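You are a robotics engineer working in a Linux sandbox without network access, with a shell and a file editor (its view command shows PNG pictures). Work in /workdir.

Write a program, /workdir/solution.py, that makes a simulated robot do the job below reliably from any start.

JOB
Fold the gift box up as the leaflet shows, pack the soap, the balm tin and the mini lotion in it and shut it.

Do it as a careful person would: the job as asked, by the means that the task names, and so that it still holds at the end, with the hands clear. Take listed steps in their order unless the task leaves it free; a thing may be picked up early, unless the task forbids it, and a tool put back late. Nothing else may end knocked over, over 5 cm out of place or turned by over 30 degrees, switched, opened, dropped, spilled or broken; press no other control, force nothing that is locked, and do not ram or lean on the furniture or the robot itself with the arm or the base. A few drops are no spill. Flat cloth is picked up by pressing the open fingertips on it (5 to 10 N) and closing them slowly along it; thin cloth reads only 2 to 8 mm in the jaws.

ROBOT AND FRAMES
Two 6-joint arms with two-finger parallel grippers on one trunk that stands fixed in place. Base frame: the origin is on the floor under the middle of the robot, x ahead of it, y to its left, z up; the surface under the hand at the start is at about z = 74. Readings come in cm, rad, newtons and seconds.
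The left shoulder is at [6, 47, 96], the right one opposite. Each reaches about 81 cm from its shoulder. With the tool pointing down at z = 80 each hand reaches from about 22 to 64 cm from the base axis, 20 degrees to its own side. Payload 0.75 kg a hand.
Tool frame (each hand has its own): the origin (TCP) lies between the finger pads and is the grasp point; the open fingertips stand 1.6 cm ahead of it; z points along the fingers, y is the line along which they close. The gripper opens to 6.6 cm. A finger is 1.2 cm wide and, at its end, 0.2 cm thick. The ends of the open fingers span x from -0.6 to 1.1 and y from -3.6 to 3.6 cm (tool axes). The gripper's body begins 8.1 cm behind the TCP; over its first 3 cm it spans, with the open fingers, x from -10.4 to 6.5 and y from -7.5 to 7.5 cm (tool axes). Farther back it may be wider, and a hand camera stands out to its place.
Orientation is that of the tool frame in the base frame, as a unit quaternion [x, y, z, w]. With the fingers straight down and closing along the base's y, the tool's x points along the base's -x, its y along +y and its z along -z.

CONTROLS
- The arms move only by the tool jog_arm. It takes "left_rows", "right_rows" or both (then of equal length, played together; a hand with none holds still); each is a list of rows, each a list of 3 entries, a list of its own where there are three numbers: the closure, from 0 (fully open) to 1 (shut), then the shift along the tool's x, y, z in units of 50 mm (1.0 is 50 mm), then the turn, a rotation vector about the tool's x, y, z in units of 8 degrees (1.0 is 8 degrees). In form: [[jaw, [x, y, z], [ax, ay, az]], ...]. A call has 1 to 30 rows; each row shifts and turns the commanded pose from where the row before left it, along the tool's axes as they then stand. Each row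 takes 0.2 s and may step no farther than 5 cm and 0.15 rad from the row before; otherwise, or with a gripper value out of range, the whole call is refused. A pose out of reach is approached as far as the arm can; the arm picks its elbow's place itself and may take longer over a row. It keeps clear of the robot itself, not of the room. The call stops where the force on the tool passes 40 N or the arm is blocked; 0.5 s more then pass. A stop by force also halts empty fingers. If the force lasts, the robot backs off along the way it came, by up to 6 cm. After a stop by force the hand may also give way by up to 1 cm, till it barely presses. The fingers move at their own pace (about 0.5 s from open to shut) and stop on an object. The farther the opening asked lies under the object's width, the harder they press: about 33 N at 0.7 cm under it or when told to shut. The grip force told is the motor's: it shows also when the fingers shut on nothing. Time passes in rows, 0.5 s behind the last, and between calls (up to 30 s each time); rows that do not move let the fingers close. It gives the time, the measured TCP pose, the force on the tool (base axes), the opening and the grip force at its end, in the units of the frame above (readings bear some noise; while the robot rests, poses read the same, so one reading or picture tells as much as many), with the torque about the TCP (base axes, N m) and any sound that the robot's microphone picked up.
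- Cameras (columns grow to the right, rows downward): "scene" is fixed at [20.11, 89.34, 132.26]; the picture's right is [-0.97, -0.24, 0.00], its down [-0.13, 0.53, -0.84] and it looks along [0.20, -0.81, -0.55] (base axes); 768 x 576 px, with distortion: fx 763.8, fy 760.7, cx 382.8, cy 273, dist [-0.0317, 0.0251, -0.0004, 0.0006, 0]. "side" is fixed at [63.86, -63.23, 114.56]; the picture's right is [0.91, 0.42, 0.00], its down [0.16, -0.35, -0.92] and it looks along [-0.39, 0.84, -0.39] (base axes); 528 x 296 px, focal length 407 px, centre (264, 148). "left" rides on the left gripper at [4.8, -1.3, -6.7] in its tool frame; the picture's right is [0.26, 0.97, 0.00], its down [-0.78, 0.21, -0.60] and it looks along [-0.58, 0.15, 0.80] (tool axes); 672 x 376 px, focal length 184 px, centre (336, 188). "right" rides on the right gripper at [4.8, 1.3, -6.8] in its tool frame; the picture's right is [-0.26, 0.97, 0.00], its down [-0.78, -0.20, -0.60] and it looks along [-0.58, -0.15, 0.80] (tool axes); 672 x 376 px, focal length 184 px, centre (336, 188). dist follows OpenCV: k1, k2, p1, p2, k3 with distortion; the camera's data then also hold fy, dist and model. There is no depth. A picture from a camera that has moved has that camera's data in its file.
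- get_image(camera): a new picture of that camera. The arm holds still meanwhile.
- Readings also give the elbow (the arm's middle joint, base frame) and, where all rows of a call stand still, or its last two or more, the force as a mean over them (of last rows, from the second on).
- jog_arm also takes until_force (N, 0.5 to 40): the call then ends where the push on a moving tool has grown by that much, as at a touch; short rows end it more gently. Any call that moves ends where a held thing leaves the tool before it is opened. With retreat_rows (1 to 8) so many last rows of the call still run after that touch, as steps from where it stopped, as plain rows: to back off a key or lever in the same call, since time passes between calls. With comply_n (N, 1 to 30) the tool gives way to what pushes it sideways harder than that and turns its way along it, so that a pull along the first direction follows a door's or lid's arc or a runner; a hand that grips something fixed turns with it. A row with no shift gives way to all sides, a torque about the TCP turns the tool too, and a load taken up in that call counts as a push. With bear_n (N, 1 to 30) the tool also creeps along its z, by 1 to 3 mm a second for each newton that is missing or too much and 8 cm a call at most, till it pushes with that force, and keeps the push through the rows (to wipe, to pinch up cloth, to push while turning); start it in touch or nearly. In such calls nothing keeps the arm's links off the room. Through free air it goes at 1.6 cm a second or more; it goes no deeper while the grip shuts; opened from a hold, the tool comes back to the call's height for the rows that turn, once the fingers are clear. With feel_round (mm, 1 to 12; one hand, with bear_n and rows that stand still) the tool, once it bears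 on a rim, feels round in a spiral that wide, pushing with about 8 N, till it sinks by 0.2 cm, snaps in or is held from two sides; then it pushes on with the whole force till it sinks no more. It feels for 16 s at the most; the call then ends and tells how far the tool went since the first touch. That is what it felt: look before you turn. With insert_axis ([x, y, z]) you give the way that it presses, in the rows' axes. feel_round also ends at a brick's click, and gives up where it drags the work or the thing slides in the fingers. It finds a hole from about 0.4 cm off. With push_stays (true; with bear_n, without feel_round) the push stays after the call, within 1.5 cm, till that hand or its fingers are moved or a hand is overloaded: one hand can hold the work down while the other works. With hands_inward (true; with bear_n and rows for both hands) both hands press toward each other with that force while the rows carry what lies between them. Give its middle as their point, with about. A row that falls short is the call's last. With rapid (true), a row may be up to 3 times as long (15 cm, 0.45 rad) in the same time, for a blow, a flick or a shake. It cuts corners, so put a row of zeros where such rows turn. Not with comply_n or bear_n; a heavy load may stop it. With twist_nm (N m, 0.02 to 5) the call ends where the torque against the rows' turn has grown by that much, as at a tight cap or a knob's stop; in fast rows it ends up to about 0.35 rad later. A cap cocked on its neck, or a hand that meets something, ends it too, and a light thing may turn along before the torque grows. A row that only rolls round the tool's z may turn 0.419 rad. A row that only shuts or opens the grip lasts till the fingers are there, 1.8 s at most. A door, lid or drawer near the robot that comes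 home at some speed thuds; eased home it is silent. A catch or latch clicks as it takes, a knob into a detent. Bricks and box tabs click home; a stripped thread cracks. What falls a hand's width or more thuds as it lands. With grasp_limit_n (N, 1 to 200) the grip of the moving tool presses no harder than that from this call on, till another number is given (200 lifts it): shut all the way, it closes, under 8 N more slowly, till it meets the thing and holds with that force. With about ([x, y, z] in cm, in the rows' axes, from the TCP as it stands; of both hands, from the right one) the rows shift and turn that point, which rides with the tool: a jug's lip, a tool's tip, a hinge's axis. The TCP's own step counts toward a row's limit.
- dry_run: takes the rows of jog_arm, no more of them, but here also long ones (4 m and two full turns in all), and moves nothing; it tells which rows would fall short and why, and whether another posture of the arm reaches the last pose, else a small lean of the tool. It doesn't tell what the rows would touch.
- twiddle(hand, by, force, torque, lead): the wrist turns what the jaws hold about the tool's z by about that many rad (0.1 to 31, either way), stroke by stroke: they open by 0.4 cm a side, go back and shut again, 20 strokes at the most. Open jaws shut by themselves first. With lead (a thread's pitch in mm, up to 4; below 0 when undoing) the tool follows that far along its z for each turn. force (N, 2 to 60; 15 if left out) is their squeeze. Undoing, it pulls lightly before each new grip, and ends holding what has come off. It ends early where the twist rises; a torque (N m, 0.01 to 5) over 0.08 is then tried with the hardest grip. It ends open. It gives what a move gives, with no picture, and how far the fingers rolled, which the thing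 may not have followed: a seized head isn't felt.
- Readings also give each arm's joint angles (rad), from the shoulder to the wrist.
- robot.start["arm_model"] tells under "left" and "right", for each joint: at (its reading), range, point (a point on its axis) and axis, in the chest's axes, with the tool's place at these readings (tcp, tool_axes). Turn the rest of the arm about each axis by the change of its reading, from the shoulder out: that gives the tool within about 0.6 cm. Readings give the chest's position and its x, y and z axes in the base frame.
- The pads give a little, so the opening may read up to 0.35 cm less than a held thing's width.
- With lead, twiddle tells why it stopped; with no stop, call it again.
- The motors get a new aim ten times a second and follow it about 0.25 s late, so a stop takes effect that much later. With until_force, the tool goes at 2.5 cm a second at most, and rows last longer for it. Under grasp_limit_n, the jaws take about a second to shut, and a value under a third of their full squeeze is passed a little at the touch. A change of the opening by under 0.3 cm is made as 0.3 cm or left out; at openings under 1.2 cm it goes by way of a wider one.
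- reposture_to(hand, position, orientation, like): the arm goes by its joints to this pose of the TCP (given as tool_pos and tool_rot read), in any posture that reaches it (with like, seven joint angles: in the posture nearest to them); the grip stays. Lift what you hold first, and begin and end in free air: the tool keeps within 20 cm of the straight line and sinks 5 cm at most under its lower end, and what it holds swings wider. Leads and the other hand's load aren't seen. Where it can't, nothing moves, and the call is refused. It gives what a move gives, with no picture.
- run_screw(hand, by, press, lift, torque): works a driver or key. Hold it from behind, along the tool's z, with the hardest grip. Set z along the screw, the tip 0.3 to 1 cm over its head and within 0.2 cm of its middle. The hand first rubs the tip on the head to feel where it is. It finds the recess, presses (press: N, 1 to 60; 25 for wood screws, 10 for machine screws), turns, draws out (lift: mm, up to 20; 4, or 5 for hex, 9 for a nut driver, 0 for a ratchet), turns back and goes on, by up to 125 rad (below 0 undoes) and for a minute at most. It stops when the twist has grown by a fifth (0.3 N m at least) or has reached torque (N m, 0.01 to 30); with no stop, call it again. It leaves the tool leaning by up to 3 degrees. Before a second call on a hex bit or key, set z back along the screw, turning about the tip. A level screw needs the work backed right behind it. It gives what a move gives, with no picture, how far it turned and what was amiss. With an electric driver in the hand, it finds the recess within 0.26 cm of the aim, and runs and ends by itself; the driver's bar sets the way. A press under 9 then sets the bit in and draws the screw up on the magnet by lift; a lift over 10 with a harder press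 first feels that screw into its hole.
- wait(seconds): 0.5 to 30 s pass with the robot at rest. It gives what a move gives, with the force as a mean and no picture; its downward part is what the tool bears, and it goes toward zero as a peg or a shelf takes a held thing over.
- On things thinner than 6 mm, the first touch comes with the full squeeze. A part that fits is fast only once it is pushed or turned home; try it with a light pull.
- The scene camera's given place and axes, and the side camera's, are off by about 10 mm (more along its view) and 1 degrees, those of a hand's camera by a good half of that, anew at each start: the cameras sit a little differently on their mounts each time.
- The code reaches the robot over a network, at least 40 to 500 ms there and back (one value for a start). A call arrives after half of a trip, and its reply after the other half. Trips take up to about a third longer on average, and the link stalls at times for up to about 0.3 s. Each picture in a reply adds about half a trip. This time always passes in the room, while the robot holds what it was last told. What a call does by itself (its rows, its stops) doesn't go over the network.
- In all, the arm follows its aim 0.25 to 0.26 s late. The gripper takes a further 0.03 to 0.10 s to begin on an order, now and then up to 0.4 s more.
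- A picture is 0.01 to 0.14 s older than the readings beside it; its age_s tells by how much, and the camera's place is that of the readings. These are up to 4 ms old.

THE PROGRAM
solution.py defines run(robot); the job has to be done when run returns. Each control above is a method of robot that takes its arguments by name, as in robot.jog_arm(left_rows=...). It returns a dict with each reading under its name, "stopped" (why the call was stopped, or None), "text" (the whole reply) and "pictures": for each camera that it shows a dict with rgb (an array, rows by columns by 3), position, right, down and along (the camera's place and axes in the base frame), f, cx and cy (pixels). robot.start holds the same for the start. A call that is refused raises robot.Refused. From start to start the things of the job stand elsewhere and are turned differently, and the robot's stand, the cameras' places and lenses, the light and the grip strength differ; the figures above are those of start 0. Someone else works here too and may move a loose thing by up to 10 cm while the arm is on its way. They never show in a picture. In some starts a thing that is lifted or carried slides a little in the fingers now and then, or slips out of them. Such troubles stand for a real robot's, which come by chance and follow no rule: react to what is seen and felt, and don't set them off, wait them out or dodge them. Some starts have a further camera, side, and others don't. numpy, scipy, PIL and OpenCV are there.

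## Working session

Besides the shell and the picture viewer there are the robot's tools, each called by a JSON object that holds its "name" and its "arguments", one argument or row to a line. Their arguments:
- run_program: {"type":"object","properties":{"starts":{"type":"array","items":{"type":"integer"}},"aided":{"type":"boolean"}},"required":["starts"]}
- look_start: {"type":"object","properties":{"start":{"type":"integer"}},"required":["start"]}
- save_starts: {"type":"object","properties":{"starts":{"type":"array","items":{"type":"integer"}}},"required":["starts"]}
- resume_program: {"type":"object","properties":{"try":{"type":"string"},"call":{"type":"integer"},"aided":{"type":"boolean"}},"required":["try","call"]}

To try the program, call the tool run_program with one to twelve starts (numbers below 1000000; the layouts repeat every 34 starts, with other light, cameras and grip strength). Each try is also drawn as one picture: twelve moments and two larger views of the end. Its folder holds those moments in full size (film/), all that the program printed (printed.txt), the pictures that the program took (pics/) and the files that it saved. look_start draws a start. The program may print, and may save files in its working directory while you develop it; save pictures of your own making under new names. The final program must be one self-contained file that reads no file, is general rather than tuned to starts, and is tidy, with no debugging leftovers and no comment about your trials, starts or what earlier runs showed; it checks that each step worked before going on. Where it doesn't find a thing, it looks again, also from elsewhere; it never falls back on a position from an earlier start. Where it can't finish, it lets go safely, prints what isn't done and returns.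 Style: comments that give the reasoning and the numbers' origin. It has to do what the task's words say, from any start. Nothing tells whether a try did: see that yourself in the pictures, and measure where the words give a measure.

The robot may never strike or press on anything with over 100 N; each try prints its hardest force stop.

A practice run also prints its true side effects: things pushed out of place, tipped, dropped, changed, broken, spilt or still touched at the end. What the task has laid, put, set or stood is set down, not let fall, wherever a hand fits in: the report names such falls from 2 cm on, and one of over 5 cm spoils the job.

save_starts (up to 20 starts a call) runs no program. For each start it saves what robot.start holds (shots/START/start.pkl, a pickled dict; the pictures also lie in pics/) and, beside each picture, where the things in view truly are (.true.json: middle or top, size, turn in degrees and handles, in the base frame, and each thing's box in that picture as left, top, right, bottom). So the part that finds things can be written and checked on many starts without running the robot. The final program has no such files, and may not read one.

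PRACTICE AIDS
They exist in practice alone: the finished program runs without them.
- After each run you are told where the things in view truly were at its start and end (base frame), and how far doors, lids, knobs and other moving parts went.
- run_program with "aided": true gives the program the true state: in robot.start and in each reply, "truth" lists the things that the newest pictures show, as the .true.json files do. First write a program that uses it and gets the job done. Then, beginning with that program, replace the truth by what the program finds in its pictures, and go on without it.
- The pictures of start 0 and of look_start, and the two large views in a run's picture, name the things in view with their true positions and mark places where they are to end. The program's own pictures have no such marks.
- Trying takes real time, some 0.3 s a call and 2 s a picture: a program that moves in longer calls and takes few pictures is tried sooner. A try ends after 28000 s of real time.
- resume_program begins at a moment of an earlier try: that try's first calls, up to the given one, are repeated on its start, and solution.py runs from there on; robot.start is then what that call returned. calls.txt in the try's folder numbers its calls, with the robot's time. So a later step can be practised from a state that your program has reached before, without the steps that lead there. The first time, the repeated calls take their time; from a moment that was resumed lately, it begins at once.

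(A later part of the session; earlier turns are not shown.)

```bash
cd /workdir; cat dev/lib3.py
```

```text
import numpy as np, cv2, pickle, math
from scipy.spatial.transform import Rotation as Rot
np.set_printoptions(precision=2, suppress=True, linewidth=200)
V=lambda *a:np.array(a,float)
def unit(v):
    v=np.asarray(v,float); return v/np.linalg.norm(v)
def frame(z,x):
    z=unit(z); x=np.asarray(x,float); x=unit(x-z*(x@z)); return np.column_stack([x,np.cross(z,x),z])
def framey(z,y):
    z=unit(z); y=np.asarray(y,float); y=unit(y-z*(y@z)); return np.column_stack([np.cross(y,z),y,z])
def rz(deg): return Rz(math.radians(deg))
def rot(ax,deg): return cv2.Rodrigues(unit(ax)*math.radians(deg))[0]
cosd=lambda a:math.cos(math.radians(a)); sind=lambda a:math.sin(math.radians(a))
EX,EY,EZ=np.eye(3)
_log=open('log.txt','w')
def log(*a): print(*a,file=_log,flush=True)
#KIN
#VIS
HALF=V(.0028,.013,.007,.0045,.003,.0055)
STIFF=V(88,250,220,50,80,15)
TIP=V(.25,0,1.6)
class Stuck(Exception): pass
def sag(q): return V(0,-.023-.028*(math.sin(q[1]+A1)-.6),-.0065,0,-.003,0)
def lean(lx,ly,x=None,y=None):
    z=-unit(V(math.tan(math.radians(lx)),math.tan(math.radians(ly)),1))
    return frame(z,x) if x is not None else framey(z,y)
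def corner(R,side=None,w=6.6):
    x=.25+.6*np.clip(-R[2,0]*5,-1,1)
    return V(x,0 if side is None else np.sign(R[:,1]@side)*w/2,1.6)
class Arm:
    def __init__(s,h,rd,world):
        s.h=h; s.world=world; s.read(rd); s.bias=np.zeros(6); s.sync(); s.qc=s.q+sag(s.q); s.jaw=max(0,min(1,1-s.w/6.6)); s.rows=[]; s.P=TIP
    def errors(s): i=World.AT[s.h]; return s.world.x[i:i+6],s.world.x[i+6:i+9]
    def pose(s,q): dq,dp=s.errors(); p,R=fk(s.h,q+dq); return p+dp,R
    @property
    def goal(s): return s.pose(s.qd)
    @property
    def here(s): return s.pose(s.q)
    def sync(s): s.qd=s.q.copy(); s.qc=s.q.copy(); s.play=np.zeros(6); s.force=np.zeros(3)
    def rebase(s): s.qd=s.q.copy()
    def read(s,rd): s.q=joints(s.h,rd); s.w=rd[s.h+'_gripper_width']; s.F=V(*rd[s.h+'_contact_force'])
    def solve(s,p,R):
        dq,dp=s.errors(); q=ik(s.h,p-dp,R)
        if q is None: raise Stuck(f'the {s.h} hand cannot reach {p}')
        return q-dq
    def aim(s,q):
        s.play=np.clip(s.play+(q-s.qd)/0.002,-1,1); s.qd=q; p,R,J=fk(s.h,q,True)
        qc=q+sag(q)+s.bias+HALF*s.play+J.T@np.r_[s.force/100,np.cross(R@s.P/100,s.force)]/STIFF
        p0,Ra=fk(s.h,s.qc); p1,Rb=fk(s.h,qc); s.qc=qc; w=Rot.from_matrix(Ra.T@Rb).as_rotvec()
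        n=int(max(np.linalg.norm(p1-p0)/4.9,np.linalg.norm(w)/.148))+1
        for i in range(n): s.rows.append([float(s.jaw),((Ra@turn(w*i/n)).T@(p1-p0)/5/n).tolist(),(w/n/math.radians(8)).tolist()])
    def line(s,tip,R,P,jaw=None,force=(0,0,0),step=2.5,n=None):
        p0,Ra=s.goal; t0=p0+Ra@P; s.P=P; f0=s.force; f1=np.asarray(force,float); j0=s.jaw; j1=j0 if jaw is None else jaw
        w=Rot.from_matrix(Ra.T@R).as_rotvec()
        n=n or max(1,int(math.ceil(max(np.linalg.norm(tip-t0)/step,np.linalg.norm(w)/.13,np.linalg.norm(f1-f0)/5))))
        for i in range(1,n+1):
            u=i/n; Ri=Ra@turn(w*u); s.force=f0+(f1-f0)*u; s.jaw=j0+(j1-j0)*u
            s.aim(s.solve(t0+(tip-t0)*u-Ri@P,Ri))
    def travel(s,tip,R,P,jaw=None):
        """by the joints, so that the wrist never winds up; the tip is kept on the straight line's height"""
        qa,qb=s.qd,s.solve(tip-R@P,R); p,Ra=s.goal; ta=p+Ra@P; s.P=P; s.force=np.zeros(3); s.jaw=s.jaw if jaw is None else jaw
        n=int(max(np.linalg.norm(tip-ta)/4,np.abs(qb-qa).max()/.14))+1
        for i in range(1,n+1):
            q=qa+(qb-qa)*i/n; p,Ri=s.pose(q); dz=ta[2]+(tip[2]-ta[2])*i/n-(p+Ri@P)[2]
            if dz>0: q[1]-=dz/np.linalg.norm((p-SH[s.h])[:2])
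            s.aim(q)
    def learn(s):
        if np.linalg.norm(s.here[0]-s.goal[0])<3: s.bias+=(s.qd-s.q)*np.where(np.abs(s.play)>.9,1,.5)
SHORT=lambda n:'gw' if n=='far wing' else ''.join(w[0] for w in n.split())
class Bot:
    def __init__(s,robot):
        s.r=robot; s.last=robot.start if 'left_joint angles' in robot.start else {**robot.wait(seconds=.5),**robot.start}; s.W=World(s.last); s.L,s.R=[Arm(h,s.last,s.W) for h in ('left','right')]; s.T={}; s.upd(s.last); s.calls=0; s.adopt(); s.t0=None
    def upd(s,r):
        for t in r.get('truth',[]) or []: s.T[t['name'].replace('gift box ','').replace('right','far').replace('left','near').replace('lid wing','wing').replace('tuck ','').replace('lid flap','flap')]=t
    def adopt(s): s.c,s.B=s.W.c,rz(s.W.yaw)
    def ang(s): return ' '.join(f"{SHORT(n)}={t['now']:.0f}" for n,t in sorted(s.T.items()) if 'now' in t and abs(t['now'])>2.5)
    def to(s,A,q,R=None,P=None,F=(0,0,0),**k):
        """queue a straight move of tool point P to q; all in the box frame"""
        A.line(s.c+s.B@np.asarray(q,float),A.goal[1] if R is None else s.B@R,A.P if P is None else P,force=s.B@np.asarray(F,float),**k)
    def at(s,A,P=None): p,R=A.goal; return (p+R@(A.P if P is None else P)-s.c)@s.B
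    def now(s,A,P=None): p,R=A.here; return (p+R@(A.P if P is None else P)-s.c)@s.B
    def go(s,tag=None,learn=False,**kw):
        arms=[A for A in (s.L,s.R) if A.rows]
        if not arms: return
        n=max(len(A.rows) for A in arms)
        rows={A.h+'_rows':A.rows+[[A.jaw,[0,0,0],[0,0,0]]]*(n-len(A.rows)) for A in arms}
        for A in arms: A.rows=[]
        for i in range(0,n,30):
            s.last=s.r.jog_arm(**{k:r[i:i+30] for k,r in rows.items()},**kw); s.calls+=1
            odd=s.last['stopped'] or 'out of reach' in s.last['text']
            if odd: break
        s.upd(s.last)
        for A in (s.L,s.R): A.read(s.last)
        if tag is not None or odd: s.show(arms,tag)
        for A in (s.L,s.R):
            if s.last['stopped'] and (A in arms or 'force' in s.last['stopped']) or A.h+' hand out of reach' in s.last['text']:
                A.sync()
                if 'left the tool' in s.last['text']: A.qc+=sag(A.q)+A.bias
            elif learn and not odd and A in arms: A.learn()
        return not odd
    def truth(s):
        if 'gift box' not in s.T: return ''
        b=s.T['gift box']; e=V(*b['centre'][:2],b['yaw'])-V(*s.c[:2],math.degrees(math.atan2(s.B[1,0],s.B[0,0])))
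        if s.t0 is not None: e-=s.t0
        return ','.join(f'{x:.1f}' for x in e)+(f" T{b['tilt']}" if b['tilt'] else '')+' '+s.ang()
    def show(s,arms,tag):
        f=lambda v,d=1:','.join(f'{x:.{d}f}' for x in v); out=f"#{s.calls} {tag}"
        for a in arms: out+=f" {a.h[0]} {f(s.now(a))} e {f(s.now(a)-s.at(a))} F {f(a.F@s.B,0)}"+(f" w{a.w:.1f}" if .2<a.w<6.4 else '')
        snd=[l for l in s.last['text'].split('\n') if l and not l.startswith(('t:','left_','right_','chest','left joints','right joints','stops so'))]
        log(out,'|',s.truth(),str(snd)[:400] if snd else '')
    def see(s,name,reaches=(14,9,6,4,3,2),sweeps=()):
        r=s.r.get_image(camera=name); s.calls+=1; s.upd(r); W=s.W; cam=W.view(name,r)
        for a in sweeps: W.sweep(cam,*a)
        n=W.fit(cam,reaches); s.adopt()
        if not W.tuning or not n: log(f"#{s.calls} see {name} n{n} {W.share:.2f}",' '.join(f'{SHORT(h)}={W.angle(h):.0f}' for h in HINGES if abs(W.angle(h))>2.5),'|',s.truth())
        pickle.dump((W.x,W.P,W.mount,W.tuning,[(A.bias,A.qd,A.qc,A.play,A.force,A.jaw,A.P) for A in(s.L,s.R)],s.t0,s.T),open(f'w{s.calls}.pkl','wb'))
        return n
    def up(s,A,z=9):
        q=s.at(A,TIP)
        if A.force.any(): s.to(A,q,P=TIP); s.to(A,q+EZ*.4,n=2)
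        s.to(A,(q[0],q[1],max(z,q[2])),P=TIP)
    def over(s,A,q,R,P,jaw,z=9):
        s.up(A,z); a=s.at(A,TIP)
        if A is s.L and a[0]*q[0]<-9 and min(a[1],q[1])<4: A.travel(s.c+s.B@V(0,6,z),s.B@R,P,jaw)
        A.travel(s.c+s.B@V(q[0],q[1],max(z,q[2]+1.5)),s.B@R,P,jaw); s.to(A,(q[0],q[1],q[2]+1.5)); s.go(learn=True)
        s.to(A,q); s.go(learn=True)
    def toward(s,A,q,deg=None):
        d=SH[A.h]-s.c-s.B@V(*q); d[2]=0; D=np.linalg.norm(d); d=unit(d)@s.B
        deg=np.interp(D,[50,58,65,70,75],[0,15,28,40,50]) if deg is None else deg
        return frame(-EZ*cosd(deg)-d*sind(deg),d)
    def hold(s,A,x,y,R,F=16):
        s.over(A,(x,y,1.1),R,corner(R),1); s.to(A,(x,y,.27),F=(0,0,-F)); s.go('hold')
    def park(s,A,z=12):
        s.up(A,z); A.travel(V(32,40 if A is s.L else -22,98),frame([0,0,-1],[-1,0,0]),TIP); s.go(learn=True)
    def survey(s):
        W=s.W; wide=(50,36,24,16,10,6,4,3,2)
        if not W.find_blank(W.view('scene',s.last)): raise Stuck('no blank')
        for h in('left','right'): W.fit(W.view(h,s.last),wide)
        s.adopt(); s.park(s.R)
        for A,poses in((s.L,[(40,20,90,0,0,180),(44,16,82,10,25,270),(32,14,84,-7,36,270),(34,20,81,0,30,180),(38,30,84,0,20,90),(48,18,84,-15,-10,20),(42,32,82,15,-10,90),(48,24,82,-20,0,180)]),
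                       (s.R,[(36,0,90,0,-15,180),(40,8,82,-25,-30,200),(38,10,82,-15,-42,270),(42,6,86,-5,-40,270),(30,4,81,12,-25,270),(36,6,84,-15,-25,100),(40,4,84,-30,-10,180),(32,8,82,0,-35,180)])):
            for i,(x,y,z,lx,ly,hd) in enumerate(poses):
                A.travel(V(x,y,z),lean(lx,ly,x=rz(hd)@EX),TIP,0); s.go(learn=True); s.see(A.h,wide if i<3 else wide[3:])
            s.park(A)
        s.see('scene'); W.tuning=False
        if 'gift box' in s.T: b=s.T['gift box']; s.t0=V(*b['centre'][:2],0)-V(*s.c[:2],0)
        log('cal',np.degrees(W.x[:6]).round(1),W.x[6:12],np.degrees(W.x[15:21]).round(1),W.x[21:27],s.t0)
    def restore(s,path):
        W=s.W; W.x,W.P,W.mount,W.tuning,arms,s.t0,T=pickle.load(open(path,'rb')); s.T={**T,**s.T}; s.adopt(); s.calls=int(path.split('/w')[-1][:-4])
        for A,a in zip((s.L,s.R),arms): A.bias,A.qd,A.qc,A.play,A.force,A.jaw,A.P=a
def snap(b,name,cam):
    r=b.r.get_image(camera=cam); b.calls+=1; b.upd(r); cv2.imwrite(name+'.png',r['pictures'][cam]['rgb'][...,::-1])
```

```bash
cd /workdir; cat dev/p7.py; cat dev/e26.py; cat dev/e18.py; cat dev/e24.py dev/e25.py
```

```text
def wall_arc(b,A,o,u):
    """moves on a circle about the hinge through o: angle, radius, push toward the hinge, push round it"""
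    def arc(a,r,fr,fn,**k): b.to(A,o+u*r*cosd(a)+EZ*(r*sind(a)+.14*(1-cosd(a))),F=u*(-fr*cosd(a)-fn*sind(a))+EZ*(-fr*sind(a)+fn*cosd(a)),**k)
    return arc
class Job(Bot):
    def drag(s,x,y,yaw,F=7):
        pts={s.L:V(0,12,.27),s.R:min([V(-11,-9,.27),V(-6,-14.5,.27)],key=lambda q:np.linalg.norm(s.c+s.B@q-SH['right']))}
        for A,q in pts.items():
            R=s.toward(A,q); s.over(A,q+EZ*.8,R,corner(R),1)
        for A,q in pts.items(): s.to(A,q,F=(0,0,-F))
        s.go('press')
        c0,y0=s.c.copy(),s.W.yaw; c1=V(x,y,TABLE); n=int(max(np.linalg.norm(c1-c0),abs(yaw-y0)/5))+1
        for i in range(1,n+1):
            s.c=c0+(c1-c0)*i/n; s.B=rz(y0+(yaw-y0)*i/n)
            for A,q in pts.items(): s.to(A,q,s.toward(A,q),F=(0,0,-F),n=1)
        s.go('drag')
        for A,q in pts.items(): s.to(A,q+EZ*2)
        s.up(s.L,10); s.go('off'); s.W.moved(2,8,c1,yaw); s.see('left',(30,20,12,8,5,3,2))
    def check(s,cam,cm=.5,deg=2,**folds):
        s.W.moved(cm,deg); sweeps=[]
        for n,(a,spread,*span) in folds.items():
            n=n.replace('_',' '); s.W.fold(n,a,spread)
            if span: sweeps.append((n,np.arange(span[0],span[1]+1,spread)))
        return s.see(cam,(14,9,6,4,3,2),sweeps)
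    def butt(s,A,R,o,u,L,F,w=6.6):
        q=o+u*(L+.45); s.over(A,q+EZ*.7,R,corner(R,u,w),1-w/6.6,z=2.5 if np.linalg.norm(s.at(A)-q)<8 else 9)
        s.to(A,q-EZ*.15,F=-EZ*2); s.go()
        for extra in(1.2,.8,.8):
            gap=(s.now(A)-o)@u-L
            if gap<-.03 and extra<1: break
            q=s.at(A); q[2]=max(q[2],s.now(A)[2]-.05)
            s.to(A,q,F=-u*F-EZ*3,jaw=1-max(1.5,A.w-2*max(gap,0)-extra)/6.6,n=4); s.go(); A.P=corner(R,u,A.w); s.show([A],'butt')
        A.rebase(); h=s.now(A)-u*L
        return h,wall_arc(s,A,h,u)
    def brace(s,A,F):
        s.to(A,s.at(A),F=V(F[0],F[1],(A.force)[2]),n=3)
    def nudge(s,A,R,o,u,L,top,F=11,fn=1.2,w=6.6):
        h,arc=s.butt(A,R,o,u,L,5,w); rise=0; other=s.L if A is s.R else s.R; s.brace(other,u*F*.5); arc(0,L,F*.7,-3,n=1)
        while rise<L*math.radians(top)-.01:
            rise=min(rise+.1+.4*min(rise,.8),L*math.radians(top)); arc(math.degrees(rise/L),L,F*min(1,.7+rise*.3),min(fn*(1+rise/3),rise*10-2),n=1)
        s.go('lift'); held=np.linalg.norm(s.now(A)-h)>L-.8; rest=max(3,.55*top-4)
        s.brace(other,(0,0)); arc(rest,L,F*.4,0,n=4); arc(rest,L+.9,0,0,jaw=1-w/6.6,P=corner(R,u,w),n=3); s.go('free')
        return held
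    def side(s,name,R,y1,y2):
        sg=1 if name=='far_side' else -1; L=4.76; need=lambda a:.355*(.45*a+14); A=s.L; u=EX*sg; top=24
        for i in range(8):
            held=s.nudge(A,R,V(sg*8.65,y1,0),u,L,top); s.check('left',**{name:(4,3)})
            if not held: top=max(14,top-5); continue
            if top<17: top+=10; continue
            arc=wall_arc(s,A,V(sg*8.65,y2,0),u)
            arc(0,L+.9,0,0); s.go(); arc(0,L-.5,2,0)
            for a,r in((10,4.3),(20,4.1),(30,3.9),(40,3.7),(55,3.6),(68,3.6)): arc(a,r,3*(a<35),need(a)/4.5)
            s.go('scoop'); s.check('left',**{name:(65,8,0,80)})
            if s.W.angle(name.replace('_',' '))>45: break
            s.up(A,7); arc(45,9,0,0)
        s.press(name,R,y2)
    def dwell(s,t): s.last=s.r.wait(seconds=t); s.calls+=1; s.upd(s.last); s.show([],'dwell')
    def press(s,name,R,y,F=10.5,t=25):
        sg=1 if name=='far_side' else -1; need=lambda a:.355*(.45*a+14); A=s.L; u=EX*sg; arc=wall_arc(s,A,V(sg*8.65,y,0),u)
        arc(80,3.8,0,need(80)/4,jaw=1,P=corner(R,u,0),n=4)
        for a in range(92,141,12): arc(a,3.9,0,need(a)/3.8)
        arc(142,3.9,0,F); s.go('over'); s.dwell(t)
        for a in(135,122,110,*range(103,65,-6)): arc(a,4,0,max(0,(a-85)/10),n=1)
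        arc(62,6.4,0,0); s.up(A,9); s.go('rest'); s.check('left',**{name:(82,8),name[:-4]+'front_ear':(-4,5),name[:-4]+'back_ear':(-4,5)})
    def ear(s,sg,e,top=150,t=4,th=82):
        A=s.L; n=V(sg*cosd(th),0,sind(th)); o=V(sg*8.65,e*6.57,.135)+n*2.7
        def pose(a):
            d=e*EY*cosd(a)+V(-sg*sind(th),0,cosd(th))*sind(a); return o+d*4.5,frame(-n*cosd(11)+d*sind(11),sg*d)
        q,R=pose(-3); s.over(A,q+n*3.3,R,TIP,.4); s.to(A,q); s.go(learn=True); s.to(A,q,jaw=1,n=3); s.go('grip')
        for a in np.linspace(0,top,22): s.to(A,*pose(a),n=1)
        s.go('turn'); s.dwell(t)
        for a in np.linspace(top,88,10)[1:]: s.to(A,*pose(a),n=1)
        s.go('back'); q,R=pose(88); s.to(A,q,jaw=.65,n=3); s.to(A,q+n*3.5); s.up(A,9); s.go('rest')
    def grip_wall(s,q,R):
        A=s.L; s.over(A,q+EX*np.sign(q[0])*.3,R,TIP,.4); s.to(A,q,jaw=1,n=4); s.go('grip')
    def tilt_front(s,top=74):
        A=s.L; R=rot(EY,-4)@lean(0,36,x=-EY); o=V(0,-6.9,.135); q=V(-8.77,0,1.9); s.grip_wall(q,R)
        def swing(a): Q=rot(EX,a); s.to(A,o+Q@(q-o),Q@R,n=1)
        for a in np.linspace(0,top,12)[1:]: swing(a)
        s.go('tilt'); s.dwell(6)
        for a in np.linspace(top,36,7)[1:]: swing(a)
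        s.go('half'); x=s.at(s.R)[0]; s.up(s.R,3); s.to(s.R,(x,-18,11)); s.go('flap')
        for a in np.linspace(36,0,7)[1:]: swing(a)
        s.go('down')
    def carry(s,A,x,y,yaw):
        q=s.at(A); R=s.B.T@A.goal[1]; s.c=V(x,y,TABLE); s.B=rz(yaw); s.to(A,q,R,step=1.5); s.go('carry'); s.W.moved(1,3,s.c,yaw)
        s.to(A,q,jaw=.5,n=3); s.to(A,q+R[:,2]*-5); s.up(A,9); s.go('free')
    ROLL=((-14.3,3.6,46,0,1.2,.1),(-10.7,6,46,0,2.4,1.1),(-8,7.6,45,2.2,3.5,.7),(-5.9,8,33,3.6,3,-2),(-4.7,6.6,22,4.4,1.2,-5.6),(-4.3,4.9,13,4.8,.4,-7.7),(-4,3.5,5,4.4,-2.8,-7.2),(-4.4,1.8,0,3.6,-6.1,-4.5))
    def roll(s):
        A=s.R
        def key(y,z,lam,w,fy=0,fz=0):
            R=rot(EX,lam)@rot(EY,-np.interp(lam,(10,45),(27,10)))@frame(-EZ,-EX)
            return dict(q=(0,y,z),R=R,P=V(.25,np.sign(R[1,1])*w/2,1.6),F=(0,fy,fz),jaw=1-w/6.6)
        k=key(-18,3.6,46,0); s.over(A,(0,-18.5,7),k['R'],k['P'],k['jaw']); s.to(A,**k); s.go(learn=True)
        for i,k in enumerate(s.ROLL): s.to(A,**key(*k),n=5); s.go(f'K{i+1}')
        s.to(A,**key(-5,1.7,-5,2.4,-6,-2),n=5); s.to(A,(0,-6.1,1.7),P=TIP,jaw=1,n=4); s.go('K10'); clicks=0
        for lam,fz in((5,0),(-5,-12),(13,0),(-5,-12),(13,0),(-6,-18)):
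            k=key(-6.56+max(0,A.w-.95)/2,1.8,lam,0); s.to(A,k['q'],k['R'],TIP,F=EZ*fz,n=5); s.go(f'lam{lam}'); clicks+=s.last['text'].count('click')
            if clicks>=2: break
        s.to(A,s.at(A),key(0,0,3,0)['R'],n=3); s.go('level')
    def lid_up(s,tilt=20):
        A=s.R; q=s.at(A); R=s.B.T@A.goal[1]; o=V(0,-7.03,0); back=V(0,6.9,.135); L=s.L; H=lean(0,45,x=EY)
        def pose(t,b,r=19,**k):
            Q=rot(EX,t); s.to(A,o+Q@(q-o),Q@R,**k); return o+Q@(back+rot(EX,b)@V(0,r,-.14)-o)
        s.up(L,9); L.travel(s.c+s.B@V(0,30,14),s.B@H,TIP,1); s.go(learn=True)
        s.to(L,(0,32,8)); pose(tilt,0); s.go('tilted'); s.to(L,(0,25,8)); s.go('under')
        for t,b in((tilt,5),(tilt,15),(tilt,25),(15,40),(8,57),(0,75),(0,87),(0,99)): s.to(L,pose(t,b,n=3),n=3,F=rot(EX,t+b)@EZ)
        s.go('up'); s.dwell(8)
        for b in range(90,39,-10): s.to(L,pose(0,b,n=2),n=2)
        s.to(L,(0,26,16)); s.to(L,(0,26,24)); s.go('rest')
    def lid(s):
        b,a=s.W.angle('back wall'),s.W.angle('lid'); Q=rot(EX,a+b); return V(0,6.9,.135)+rot(EX,b)@EY*4.81,Q@EY,Q@EZ
    def wing(s,sg,top=150,t=15,k=24,blk=1):
        A=s.L; H,u,n=s.lid(); o=H+u*9.3+sg*EX*8.17
        def pose(a): d=sg*EX*cosd(a)+n*sind(a); return o+d*2.8,frame(-u*cosd(k)-d*sind(k),-blk*d)
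        q,R=pose(0); s.over(A,q-R[:,2]*4.5,R,TIP,.4,z=21); s.to(A,q); s.go(learn=True); s.to(A,q,jaw=1,n=3); s.go('grip')
        for a in np.linspace(0,top,24): s.to(A,*pose(a),n=1)
        s.go('turn'); s.dwell(t)
        for a in np.linspace(top,90,10)[1:]: s.to(A,*pose(a),n=1)
        q,R=pose(90); s.to(A,q,jaw=.65,n=3); s.to(A,q-R[:,2]*5); s.up(A,21); s.go('rest')
    def flap(s,top=115,t=3,blk=1):
        A=s.L; H,u,n=s.lid(); o=H+u*12.79
        def pose(a): d=u*cosd(a)+n*sind(a); return o+d*2.2,frame(-d,-blk*EX)
        q,R=pose(0); s.over(A,q-R[:,2]*3.5,R,TIP,.4,z=21); s.to(A,q); s.go(learn=True); s.to(A,q,jaw=1,n=3); s.go('grip')
        for a in np.linspace(0,top,24): s.to(A,*pose(a),n=1)
        s.go('turn'); s.dwell(t); rest=(top-12)/1.55
        for a in np.linspace(top,rest,10)[1:]: s.to(A,*pose(a),n=1)
        q,R=pose(rest); s.to(A,q,jaw=.65,n=3); s.to(A,q-R[:,2]*4); s.up(A,21); s.go('rest')
def run(robot):
    b=Job(robot); L,R=b.L,b.R; b.restore('runs/038_start33/w167.pkl')
    b.hold(L,0,4.3,lean(3,38,x=-EY),20); b.roll(); b.up(L,12); b.go()
    b.check('left',front_wall=(90,1),wall_top=(80,2),inner_wall=(100,2),near_side=(90,1),far_side=(90,1),near_front_ear=(90,1),far_front_ear=(90,1))
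    b.lid_up(); b.check('left',back_wall=(50,6),lid=(0,3))
    b.wing(1); b.check('left',back_wall=(50,4),far_wing=(88,8)); b.wing(-1); b.check('left',back_wall=(50,4),near_wing=(88,8)); b.flap(); b.check('left',back_wall=(50,4),flap=(66,8))
def run(robot):
    b=Job(robot); L,R=b.L,b.R; b.survey(); b.drag(40,21,5)
    b.hold(R,-1,-6,lean(-20,-42,x=-EY),22); b.check('left')
    b.side('far_side',lean(12,25,x=-EY),-2,1)
    L.travel(b.c+b.B@V(-13.5,9,7),b.B@lean(-9,36,x=-EY),TIP,0)
    b.side('near_side',lean(-9,36,x=-EY),-1,2)
    b.hold(R,0,-14,lean(-5,-42,x=-EY),22); b.check('left')
    for sg,e,lx,ly in((-1,1,-10,0),(1,1,15,10),(1,-1,5,15),(-1,-1,-5,14)):
        b.ear(L,sg,e,lean(lx,ly,x=-EY)); n='far' if sg>0 else 'near'; b.check('left',**{n+'_side':(67,6),n+('_back' if e>0 else '_front')+'_ear':(88,8,0,100)})
    b.check('scene')
def run(robot):
    b=Job(robot); L,R=b.L,b.R; b.restore('runs/035_start33/w109.pkl')
    b.hold(R,3,-15.3,lean(-3,-42,x=-EY),18)
    b.check('left',near_side=(85,4),far_side=(85,4),near_front_ear=(-5,5),near_back_ear=(-5,5))
    for sg,e in((1,1),(-1,1),(-1,-1),(1,-1)):
        b.ear(sg,e); n='far' if sg>0 else 'near'; b.check('left',**{n+'_side':(80,6),n+('_back' if e>0 else '_front')+'_ear':(85,8,0,100)})
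    b.tilt_front(); b.check('right',front_wall=(2,6))
def run(robot):
    b=Job(robot); L,R=b.L,b.R; b.restore('runs/037_start33/w155.pkl')
    if not R.force.any(): b.hold(R,5.5,-15,lean(0,-40,x=-EY),18)
    b.tilt_front(); b.up(R,12); R.travel(V(36,-8,88),R.goal[1],TIP); b.go(); b.carry(L,39,12,0); b.check('left',1,3,front_wall=(30,8),near_side=(82,4))
    b.hold(L,0,3,lean(3,38,x=-EY),20); b.roll(); b.up(L,9); b.go(); b.check('left',front_wall=(90,3),wall_top=(90,3),inner_wall=(90,3),near_side=(88,3),far_side=(88,3))
```

```bash
cd /workdir; cat dev/vis.py; cat dev/kin.py
```

```text
CARD=.27; TABLE=74.
def mirrored(p): return p+[(-x,y) for x,y in p[::-1]]
PANELS={'base':(None,None,None,mirrored([(8.65,-6.9),(8.65,6.9)]))}
for _n,_g in(('far',1),('near',-1)):
    _m=lambda p:[(_g*x,y) for x,y in p]
    PANELS[_n+' side']=('base',(_g*8.65,0),(0,-_g),_m([(8.65,-6.57),(13.41,-6.57),(13.41,6.57),(8.65,6.57)]))
    PANELS[_n+' front ear']=(_n+' side',(0,-6.57),(-1,0),_m([(8.88,-6.57),(13.2,-6.57),(13.2,-10.7),(12.25,-12.45),(8.88,-12.45)]))
    PANELS[_n+' back ear']=(_n+' side',(0,6.57),(1,0),_m([(8.88,6.57),(13.2,6.57),(13.2,10.2),(12.2,12.05),(8.88,12.05)]))
PANELS['front wall']=('base',(0,-6.9),(-1,0),mirrored([(8.6,-6.9),(8.6,-11.72)]))
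PANELS['wall top']=('front wall',(0,-11.72),(-1,0),mirrored([(8.4,-11.72),(8.4,-12.4)]))
PANELS['inner wall']=('wall top',(0,-12.4),(-1,0),mirrored([(8.35,-12.4),(8.05,-16.9)]))
PANELS['back wall']=('base',(0,6.9),(1,0),mirrored([(8.5,6.9),(8.5,11.71)]))
PANELS['lid']=('back wall',(0,11.71),(1,0),mirrored([(8.2,11.71),(8.2,24.5)]))
for _n,_g in(('far',1),('near',-1)):
    PANELS[_n+' wing']=('lid',(_g*8.17,0),(0,-_g),[(_g*x,y) for x,y in[(8.17,12.36),(9.3,12.7),(10.2,13.55),(11.17,14.88),(12.1,16.7),(12.1,22.27),(8.17,23.65)]])
PANELS['flap']=('lid',(0,24.5),(1,0),mirrored([(7.66,24.5),(6.46,28.34)]))
def project(cam,P):
    d=(P-cam['p'])@cam['R']; z=np.maximum(d[...,2],.3); x,y=d[...,0]/z,d[...,1]/z
    if 'dist' in cam:
        k1,k2,p1,p2,k3=cam['dist']; r=np.minimum(x*x+y*y,1); g=1+k1*r+k2*r*r+k3*r**3
        x,y=x*g+2*p1*x*y+p2*(r+2*x*x),y*g+p1*(r+2*y*y)+2*p2*x*y
    return np.stack([cam['cx']+cam['f']*x,cam['cy']+cam.get('fy',cam['f'])*y],-1)
def camera(pic):
    cam=dict(pic); cam['p']=V(*pic['position']); u,_,v=np.linalg.svd(np.column_stack([pic['right'],pic['down'],pic['along']])); cam['R']=u@v
    return cam
HINGES=[n for n in PANELS if n!='base']
def chain(n): return [] if n=='base' else chain(PANELS[n][0])+[n]
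def _rim():
    rows=[]
    for k,(n,(_,_,_,poly)) in enumerate(PANELS.items()):
        poly=np.array(poly,float); mid=poly.mean(0)
        for a,b in zip(poly,np.roll(poly,-1,0)):
            L=np.linalg.norm(b-a); t=(b-a)/L; out=V(t[1],-t[0]); out*=np.sign(out@(a-mid))
            m=int(L/.45)
            rows+=[[k,*(a+(b-a)*(i+.5)/m),0,*t,0,*out,0] for i in range(m)]
    rows=np.array(rows); return rows[:,0].astype(int),rows[:,1:4],rows[:,4:7],rows[:,7:10]
OWNER,RIM,ALONG,OUT=_rim()
MOVES=np.array([[h in chain(n) for h in HINGES] for n in PANELS])
def unfold(c,B,angles):
    """each panel's rotation and shift from the flat blank's mid-plane into the base frame"""
    T={'base':(B,c+B[:,2]*CARD/2)}
    for n,a in zip(HINGES,angles):
        parent,o,axis,_=PANELS[n]; R,t=T[parent]; o=V(*o,0); Q=rot(V(*axis,0),a); T[n]=(R@Q,t+R@(o-Q@o))
    return T
def solids(T):
    return [np.array([(x,y,z) for x,y in PANELS[n][3] for z in(-CARD/2,CARD/2)])@R.T+t for n,(R,t) in T.items()]
def prepare(cam):
    im=cam['rgb'].astype(np.float32); r,g,b=im[...,0],im[...,1],im[...,2]
    cam['chan']=np.dstack([r-g,(r-g)/(r+g+b+12),g]); return cam
def silhouette(cam,T):
    mask=np.zeros(cam['rgb'].shape[:2],np.uint8)
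    for P in solids(T):
        if ((P-cam['p'])@cam['R'][:,2]).min()<1:
            hull=P[::2]; dense=np.concatenate([np.linspace(a,b,12) for a,b in zip(hull,np.roll(hull,-1,0))]); P=dense[(dense-cam['p'])@cam['R'][:,2]>1]
            if len(P)<3: continue
        cv2.fillConvexPoly(mask,cv2.convexHull((project(cam,P).clip(-8e3,8e3)*4).astype(np.int32)),1,shift=2)
    return mask
def edges(cam,T,reach):
    Rs=np.array([R for R,_ in T.values()])[OWNER]; ts=np.array([t for _,t in T.values()])[OWNER]
    turn=lambda v:np.einsum('nij,nj->ni',Rs,v)
    P=turn(RIM)+ts; uv=project(cam,P); t=project(cam,P+.05*turn(ALONG))-uv
    n=t[:,::-1]*V(1,-1); n/=np.linalg.norm(n,axis=1,keepdims=True)+1e-9
    n*=np.sign(((project(cam,P+.05*turn(OUT))-uv)*n).sum(1))[:,None]
    face=Rs[:,:,2]*CARD/2; P=P+face*np.sign(((project(cam,P+face)-uv)*n).sum(1))[:,None]; uv=project(cam,P)
    mask=silhouette(cam,T); H,W=mask.shape
    ok=((P-cam['p'])@cam['R'][:,2]>3)&(uv.min(1)>4)&(uv[:,0]<W-5)&(uv[:,1]<H-5)
    for d in(2.2,4,max(4,reach*.6)):
        q=np.rint(uv+n*d).astype(int); ok&=mask[q[:,1].clip(0,H-1),q[:,0].clip(0,W-1)]==0
    i=np.flatnonzero(ok)
    if not len(i): return i,P[i],uv[i],n[i],np.zeros(0),np.zeros(0,bool)
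    P,uv,n=P[i],uv[i],n[i]; s=np.arange(-reach-3,reach+3.1)
    q=(uv[:,None]+s[None,:,None]*n[:,None]).astype(np.float32); prof=cv2.remap(cam['chan'],q[...,0],q[...,1],cv2.INTER_LINEAR,borderMode=cv2.BORDER_REPLICATE)
    lin,red,green=prof[...,0],prof[...,1],prof[...,2]
    good=(red[:,:-6]>.2)&(red[:,6:]<.12)&(green[:,6:]>45)&(red[:,5:-1]<.14)
    drop=(lin[:,2:-4]-lin[:,4:-2])*good*np.exp(-.5*(s[3:-3]/reach)**2)
    k=drop.argmax(1); r=np.arange(len(i)); found=drop[r,k]>6
    win=lin[r[:,None],k[:,None]+np.arange(7)]; fall=np.maximum(win[:,:-1]-win[:,1:],0)
    off=s[k+3]+(fall*np.arange(-2.5,3)).sum(1)/(fall.sum(1)+1e-6)
    return i,P,uv,n,off,found
def slopes(cam,P,n):
    """pixels along n per cm of each point's motion"""
    uv=project(cam,P); return np.stack([((project(cam,P+.01*e)-uv)*n).sum(1)/.01 for e in np.eye(3)],1)
def turn(w): return Rot.from_rotvec(w).as_matrix()
class World:
    """state: per arm 6 joint offsets, 3 shift, 6 mount; scene camera 6; box 6; hinges 14; the picture's own 6"""
    AT={'left':0,'right':15,'scene':30}; BOX=36; FOLD=42; OWN=56
    def __init__(s,start):
        arm=np.r_[np.radians([1.5,1.2,1.5,3.5,2,2.5]),.25,.25,.4,[.45]*3,[.009]*3]
        s.x=np.zeros(62); s.x[s.BOX+2]=TABLE
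        s.P=np.diag(np.r_[arm,arm,[1.2]*3,[.015]*3,3,3,.02,.001,.001,.1,[.1]*14,[1]*6]**2); s.mount={}; s.tuning=True
        for h in{'left','right'}&set(start.get('pictures',())):
            cam=camera(start['pictures'][h]); p,R=fk(h,joints(h,start)); s.mount[h]=((cam['p']-p)@R,R.T@cam['R'])
    @property
    def c(s): return s.x[s.BOX:s.BOX+3].copy()
    @property
    def yaw(s): return math.degrees(s.x[s.BOX+5])
    def angle(s,n): return s.x[s.FOLD+HINGES.index(n)]
    def expect(s,i,value,spread):
        if value is not None: s.x[i]=value
        s.P[i,:]=0; s.P[:,i]=0; s.P[i,i]=spread**2
    def fold(s,n,value,spread): s.expect(s.FOLD+HINGES.index(n),value,spread)
    def moved(s,cm,deg,c=None,yaw=None):
        for k in(0,1): s.expect(s.BOX+k,None if c is None else c[k],cm)
        s.expect(s.BOX+5,None if yaw is None else math.radians(yaw),math.radians(deg))
    def frames(s,x=None):
        x=s.x if x is None else x; b=x[s.BOX:s.FOLD]
        return unfold(b[:3],turn(V(b[3],b[4],0))@Rz(b[5]),x[s.FOLD:s.OWN])
    def place(s,cam,x):
        """the camera where the state puts it, and how its place and turn depend on the state"""
        h=cam['name']; i=s.AT[h]; A=np.zeros((6,len(x))); A[:,s.OWN:]=np.eye(6)
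        if h=='scene':
            p,R=cam['p0']+x[i:i+3],turn(x[i+3:i+6])@cam['R0']; A[:,i:i+6]=np.eye(6)
        else:
            t,Q,J=fk(h,cam['q']+x[i:i+6],True); m,M=s.mount[h]; r=Q@(m+x[i+9:i+12]); p,R=t+x[i+6:i+9]+r,Q@turn(x[i+12:i+15])@M
            J[:3]+=np.cross(J[3:].T,r).T; A[:,i:i+6]=J; A[:3,i+6:i+9]=np.eye(3); A[:3,i+9:i+12]=Q; A[3:,i+12:i+15]=Q
        return dict(cam,p=p+x[s.OWN:s.OWN+3],R=turn(x[s.OWN+3:])@R),A
    def view(s,name,reply):
        cam=prepare(camera(reply['pictures'][name])); cam.update(name=name,p0=cam['p'],R0=cam['R'])
        if name!='scene': m,M=s.mount[name]; R=cam['R']@M.T; cam['q']=ik(name,cam['p']-R@m,R)
        s.x[s.OWN:]=0
        return s.place(cam,s.x)[0]
    def fit(s,cam,reaches=(14,9,6,4,3,2)):
        own=V(.07,.07,.07,.002,.002,.002)*(.3 if cam['name']=='scene' else 1)
        for k in range(6): s.expect(s.OWN+k,0,own[k])
        free=np.arange(0 if s.tuning else s.BOX,len(s.x)); x=s.x.copy(); W=np.linalg.inv(s.P[np.ix_(free,free)])
        for reach in reaches:
            cam,A=s.place(cam,x); T=s.frames(x); i,P,uv,n,off,ok=edges(cam,T,reach)
            if ok.sum()<20: return 0
            tried=len(i); i,P,n,off=i[ok],P[ok],n[ok],off[ok]; G=slopes(cam,P,n)
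            J=-np.c_[G,np.cross(P-cam['p'],G)]@A; J[:,s.BOX:s.FOLD]=np.c_[G,np.cross(P-x[s.BOX:s.BOX+3],G)]
            for k,h in enumerate(HINGES):
                R,t=T[h]; _,o,axis,_=PANELS[h]
                J[:,s.FOLD+k]=MOVES[OWNER[i],k]*(np.cross(P-t-R@V(*o,0),G)@R@V(*axis,0))*math.pi/180
            J=J[:,free]; d=np.zeros(len(free)); noise=max(.5,reach/4)
            for _ in range(5):
                w=1/(1+((off-J@d)/noise/1.5)**2)/(2*noise)**2; H=J.T@(J*w[:,None])+W; d=np.linalg.solve(H,J.T@(w*off)-W@(x-s.x)[free])
            x[free]+=d
        good=np.abs(off-J@d)<1; s.seen=np.bincount(OWNER[i[good]],minlength=len(PANELS)); s.share=good.sum()/len(good); s.tried=tried
        s.cam=s.place(cam,x)[0]
        if good.sum()<20 or s.share<.7: return 0
        s.x=x; s.P[np.ix_(free,free)]=np.linalg.inv(H)
        return good.sum()
    def misfit(s,cam,x):
        """red outside the card's outline plus table inside it, in pixels"""
        mask=silhouette(cam,s.frames(x))>0; red,green=cam['chan'][...,1],cam['chan'][...,2]
        return np.count_nonzero(np.where(mask,(red<.12)&(green>45),red>.2))
    def sweep(s,cam,name,angles):
        k=s.FOLD+HINGES.index(name); x=s.x.copy(); cost=[]
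        for x[k] in angles: cost.append(s.misfit(cam,x)+abs(x[k]-s.x[k])*.5)
        s.x[k]=angles[int(np.argmin(cost))]
    def find_blank(s,cam):
        """the blank's outline, slid and turned over a map of the red on the table"""
        step=.5; xs,ys=np.arange(0,90,step),np.arange(-35,75,step); G=np.stack([*np.meshgrid(xs,ys),np.full((len(ys),len(xs)),TABLE+CARD)],-1)
        uv=project(cam,G).astype(np.float32); chan=cv2.remap(cam['chan'],uv[...,0],uv[...,1],cv2.INTER_LINEAR)
        vote=(chan[...,1]>.2).astype(np.float32)-((chan[...,1]<.12)&(chan[...,2]>45)); best=(0,)
        for yaw in range(-180,180,3):
            shape=np.zeros((131,131),np.uint8)
            for *_,poly in PANELS.values(): cv2.fillConvexPoly(shape,np.rint((np.array(poly)@rz(yaw)[:2,:2].T/step+65)*8).astype(np.int32),1,shift=3)
            score=cv2.filter2D(vote,-1,2.*shape-cv2.dilate(shape,np.ones((7,7))),borderType=cv2.BORDER_CONSTANT)/shape.sum(); k=np.unravel_index(score.argmax(),score.shape)
            if score[k]>best[0]: best=(score[k],G[k],yaw)
        if best[0]<.4: return False
        s.moved(3,6,best[1],best[2]); return s.fit(cam,(30,20,12,8,5,3,2))>80
L1=math.hypot(30,6); A1=math.atan2(6,30); L2=30.0; L3=19.98
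SH={'left':V(6,47,96),'right':V(6,-47,96)}
SG={'left':V(-1,1,1,-1,1,-1),'right':V(1,1,1,1,1,1)}
R0=np.array([[0,0,1],[0,1,0],[-1,0,0.]])
def Rx(a): c,s=math.cos(a),math.sin(a); return np.array([[1,0,0],[0,c,-s],[0,s,c]])
def Ry(a): c,s=math.cos(a),math.sin(a); return np.array([[c,0,s],[0,1,0],[-s,0,c]])
def Rz(a): c,s=math.cos(a),math.sin(a); return np.array([[c,-s,0],[s,c,0],[0,0,1]])
def fk(h,q,jac=False):
    A=Rz(q[0]); el=SH[h]+A@V(L1*math.sin(q[1]+A1),0,L1*math.cos(q[1]+A1))
    F=A@Ry(q[1]+q[2]-math.pi/2); w=el+L2*F[:,0]; G=F@Rx(q[3]); H=G@Ry(q[4]); R=H@Rx(q[5])@R0; p=w+L3*R[:,2]
    if not jac: return p,R
    ax=[V(0,0,1),A[:,1],A[:,1],F[:,0],G[:,1],H[:,0]]; pt=[SH[h],SH[h],el,w,w,w]
    return p,R,np.array([np.r_[np.cross(a,p-o),a] for a,o in zip(ax,pt)]).T
def ik(h,p,R,like=None):
    w=p-L3*R[:,2]-SH[h]; r=math.hypot(w[0],w[1]); d=math.hypot(r,w[2])
    if d>L1+L2-1e-3: return None
    q0=math.atan2(w[1],w[0]); q1=math.atan2(r,w[2])-math.acos((L1*L1+d*d-L2*L2)/(2*L1*d))-A1
    q2=math.pi-math.acos((L1*L1+L2*L2-d*d)/(2*L1*L2))+A1
    M=(Rz(q0)@Ry(q1+q2-math.pi/2)).T@R@R0.T
    q4=math.acos(np.clip(M[0,0],-1,1)); q3=math.atan2(M[1,0],-M[2,0]); q5=math.atan2(M[0,1],M[0,2])
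    q=V(q0,q1,q2,q3,q4,q5)
    if like is not None:
        wr=lambda a:(a+math.pi)%(2*math.pi)-math.pi
        alt=V(q0,q1,q2,wr(q3+math.pi),-q4,wr(q5+math.pi))
        if np.abs(alt-like).sum()<np.abs(q-like).sum(): q=alt
    return q
def joints(h,rd): return V(*rd[h+'_joint angles'])[[0,1,3,4,5,6]]*SG[h]
```

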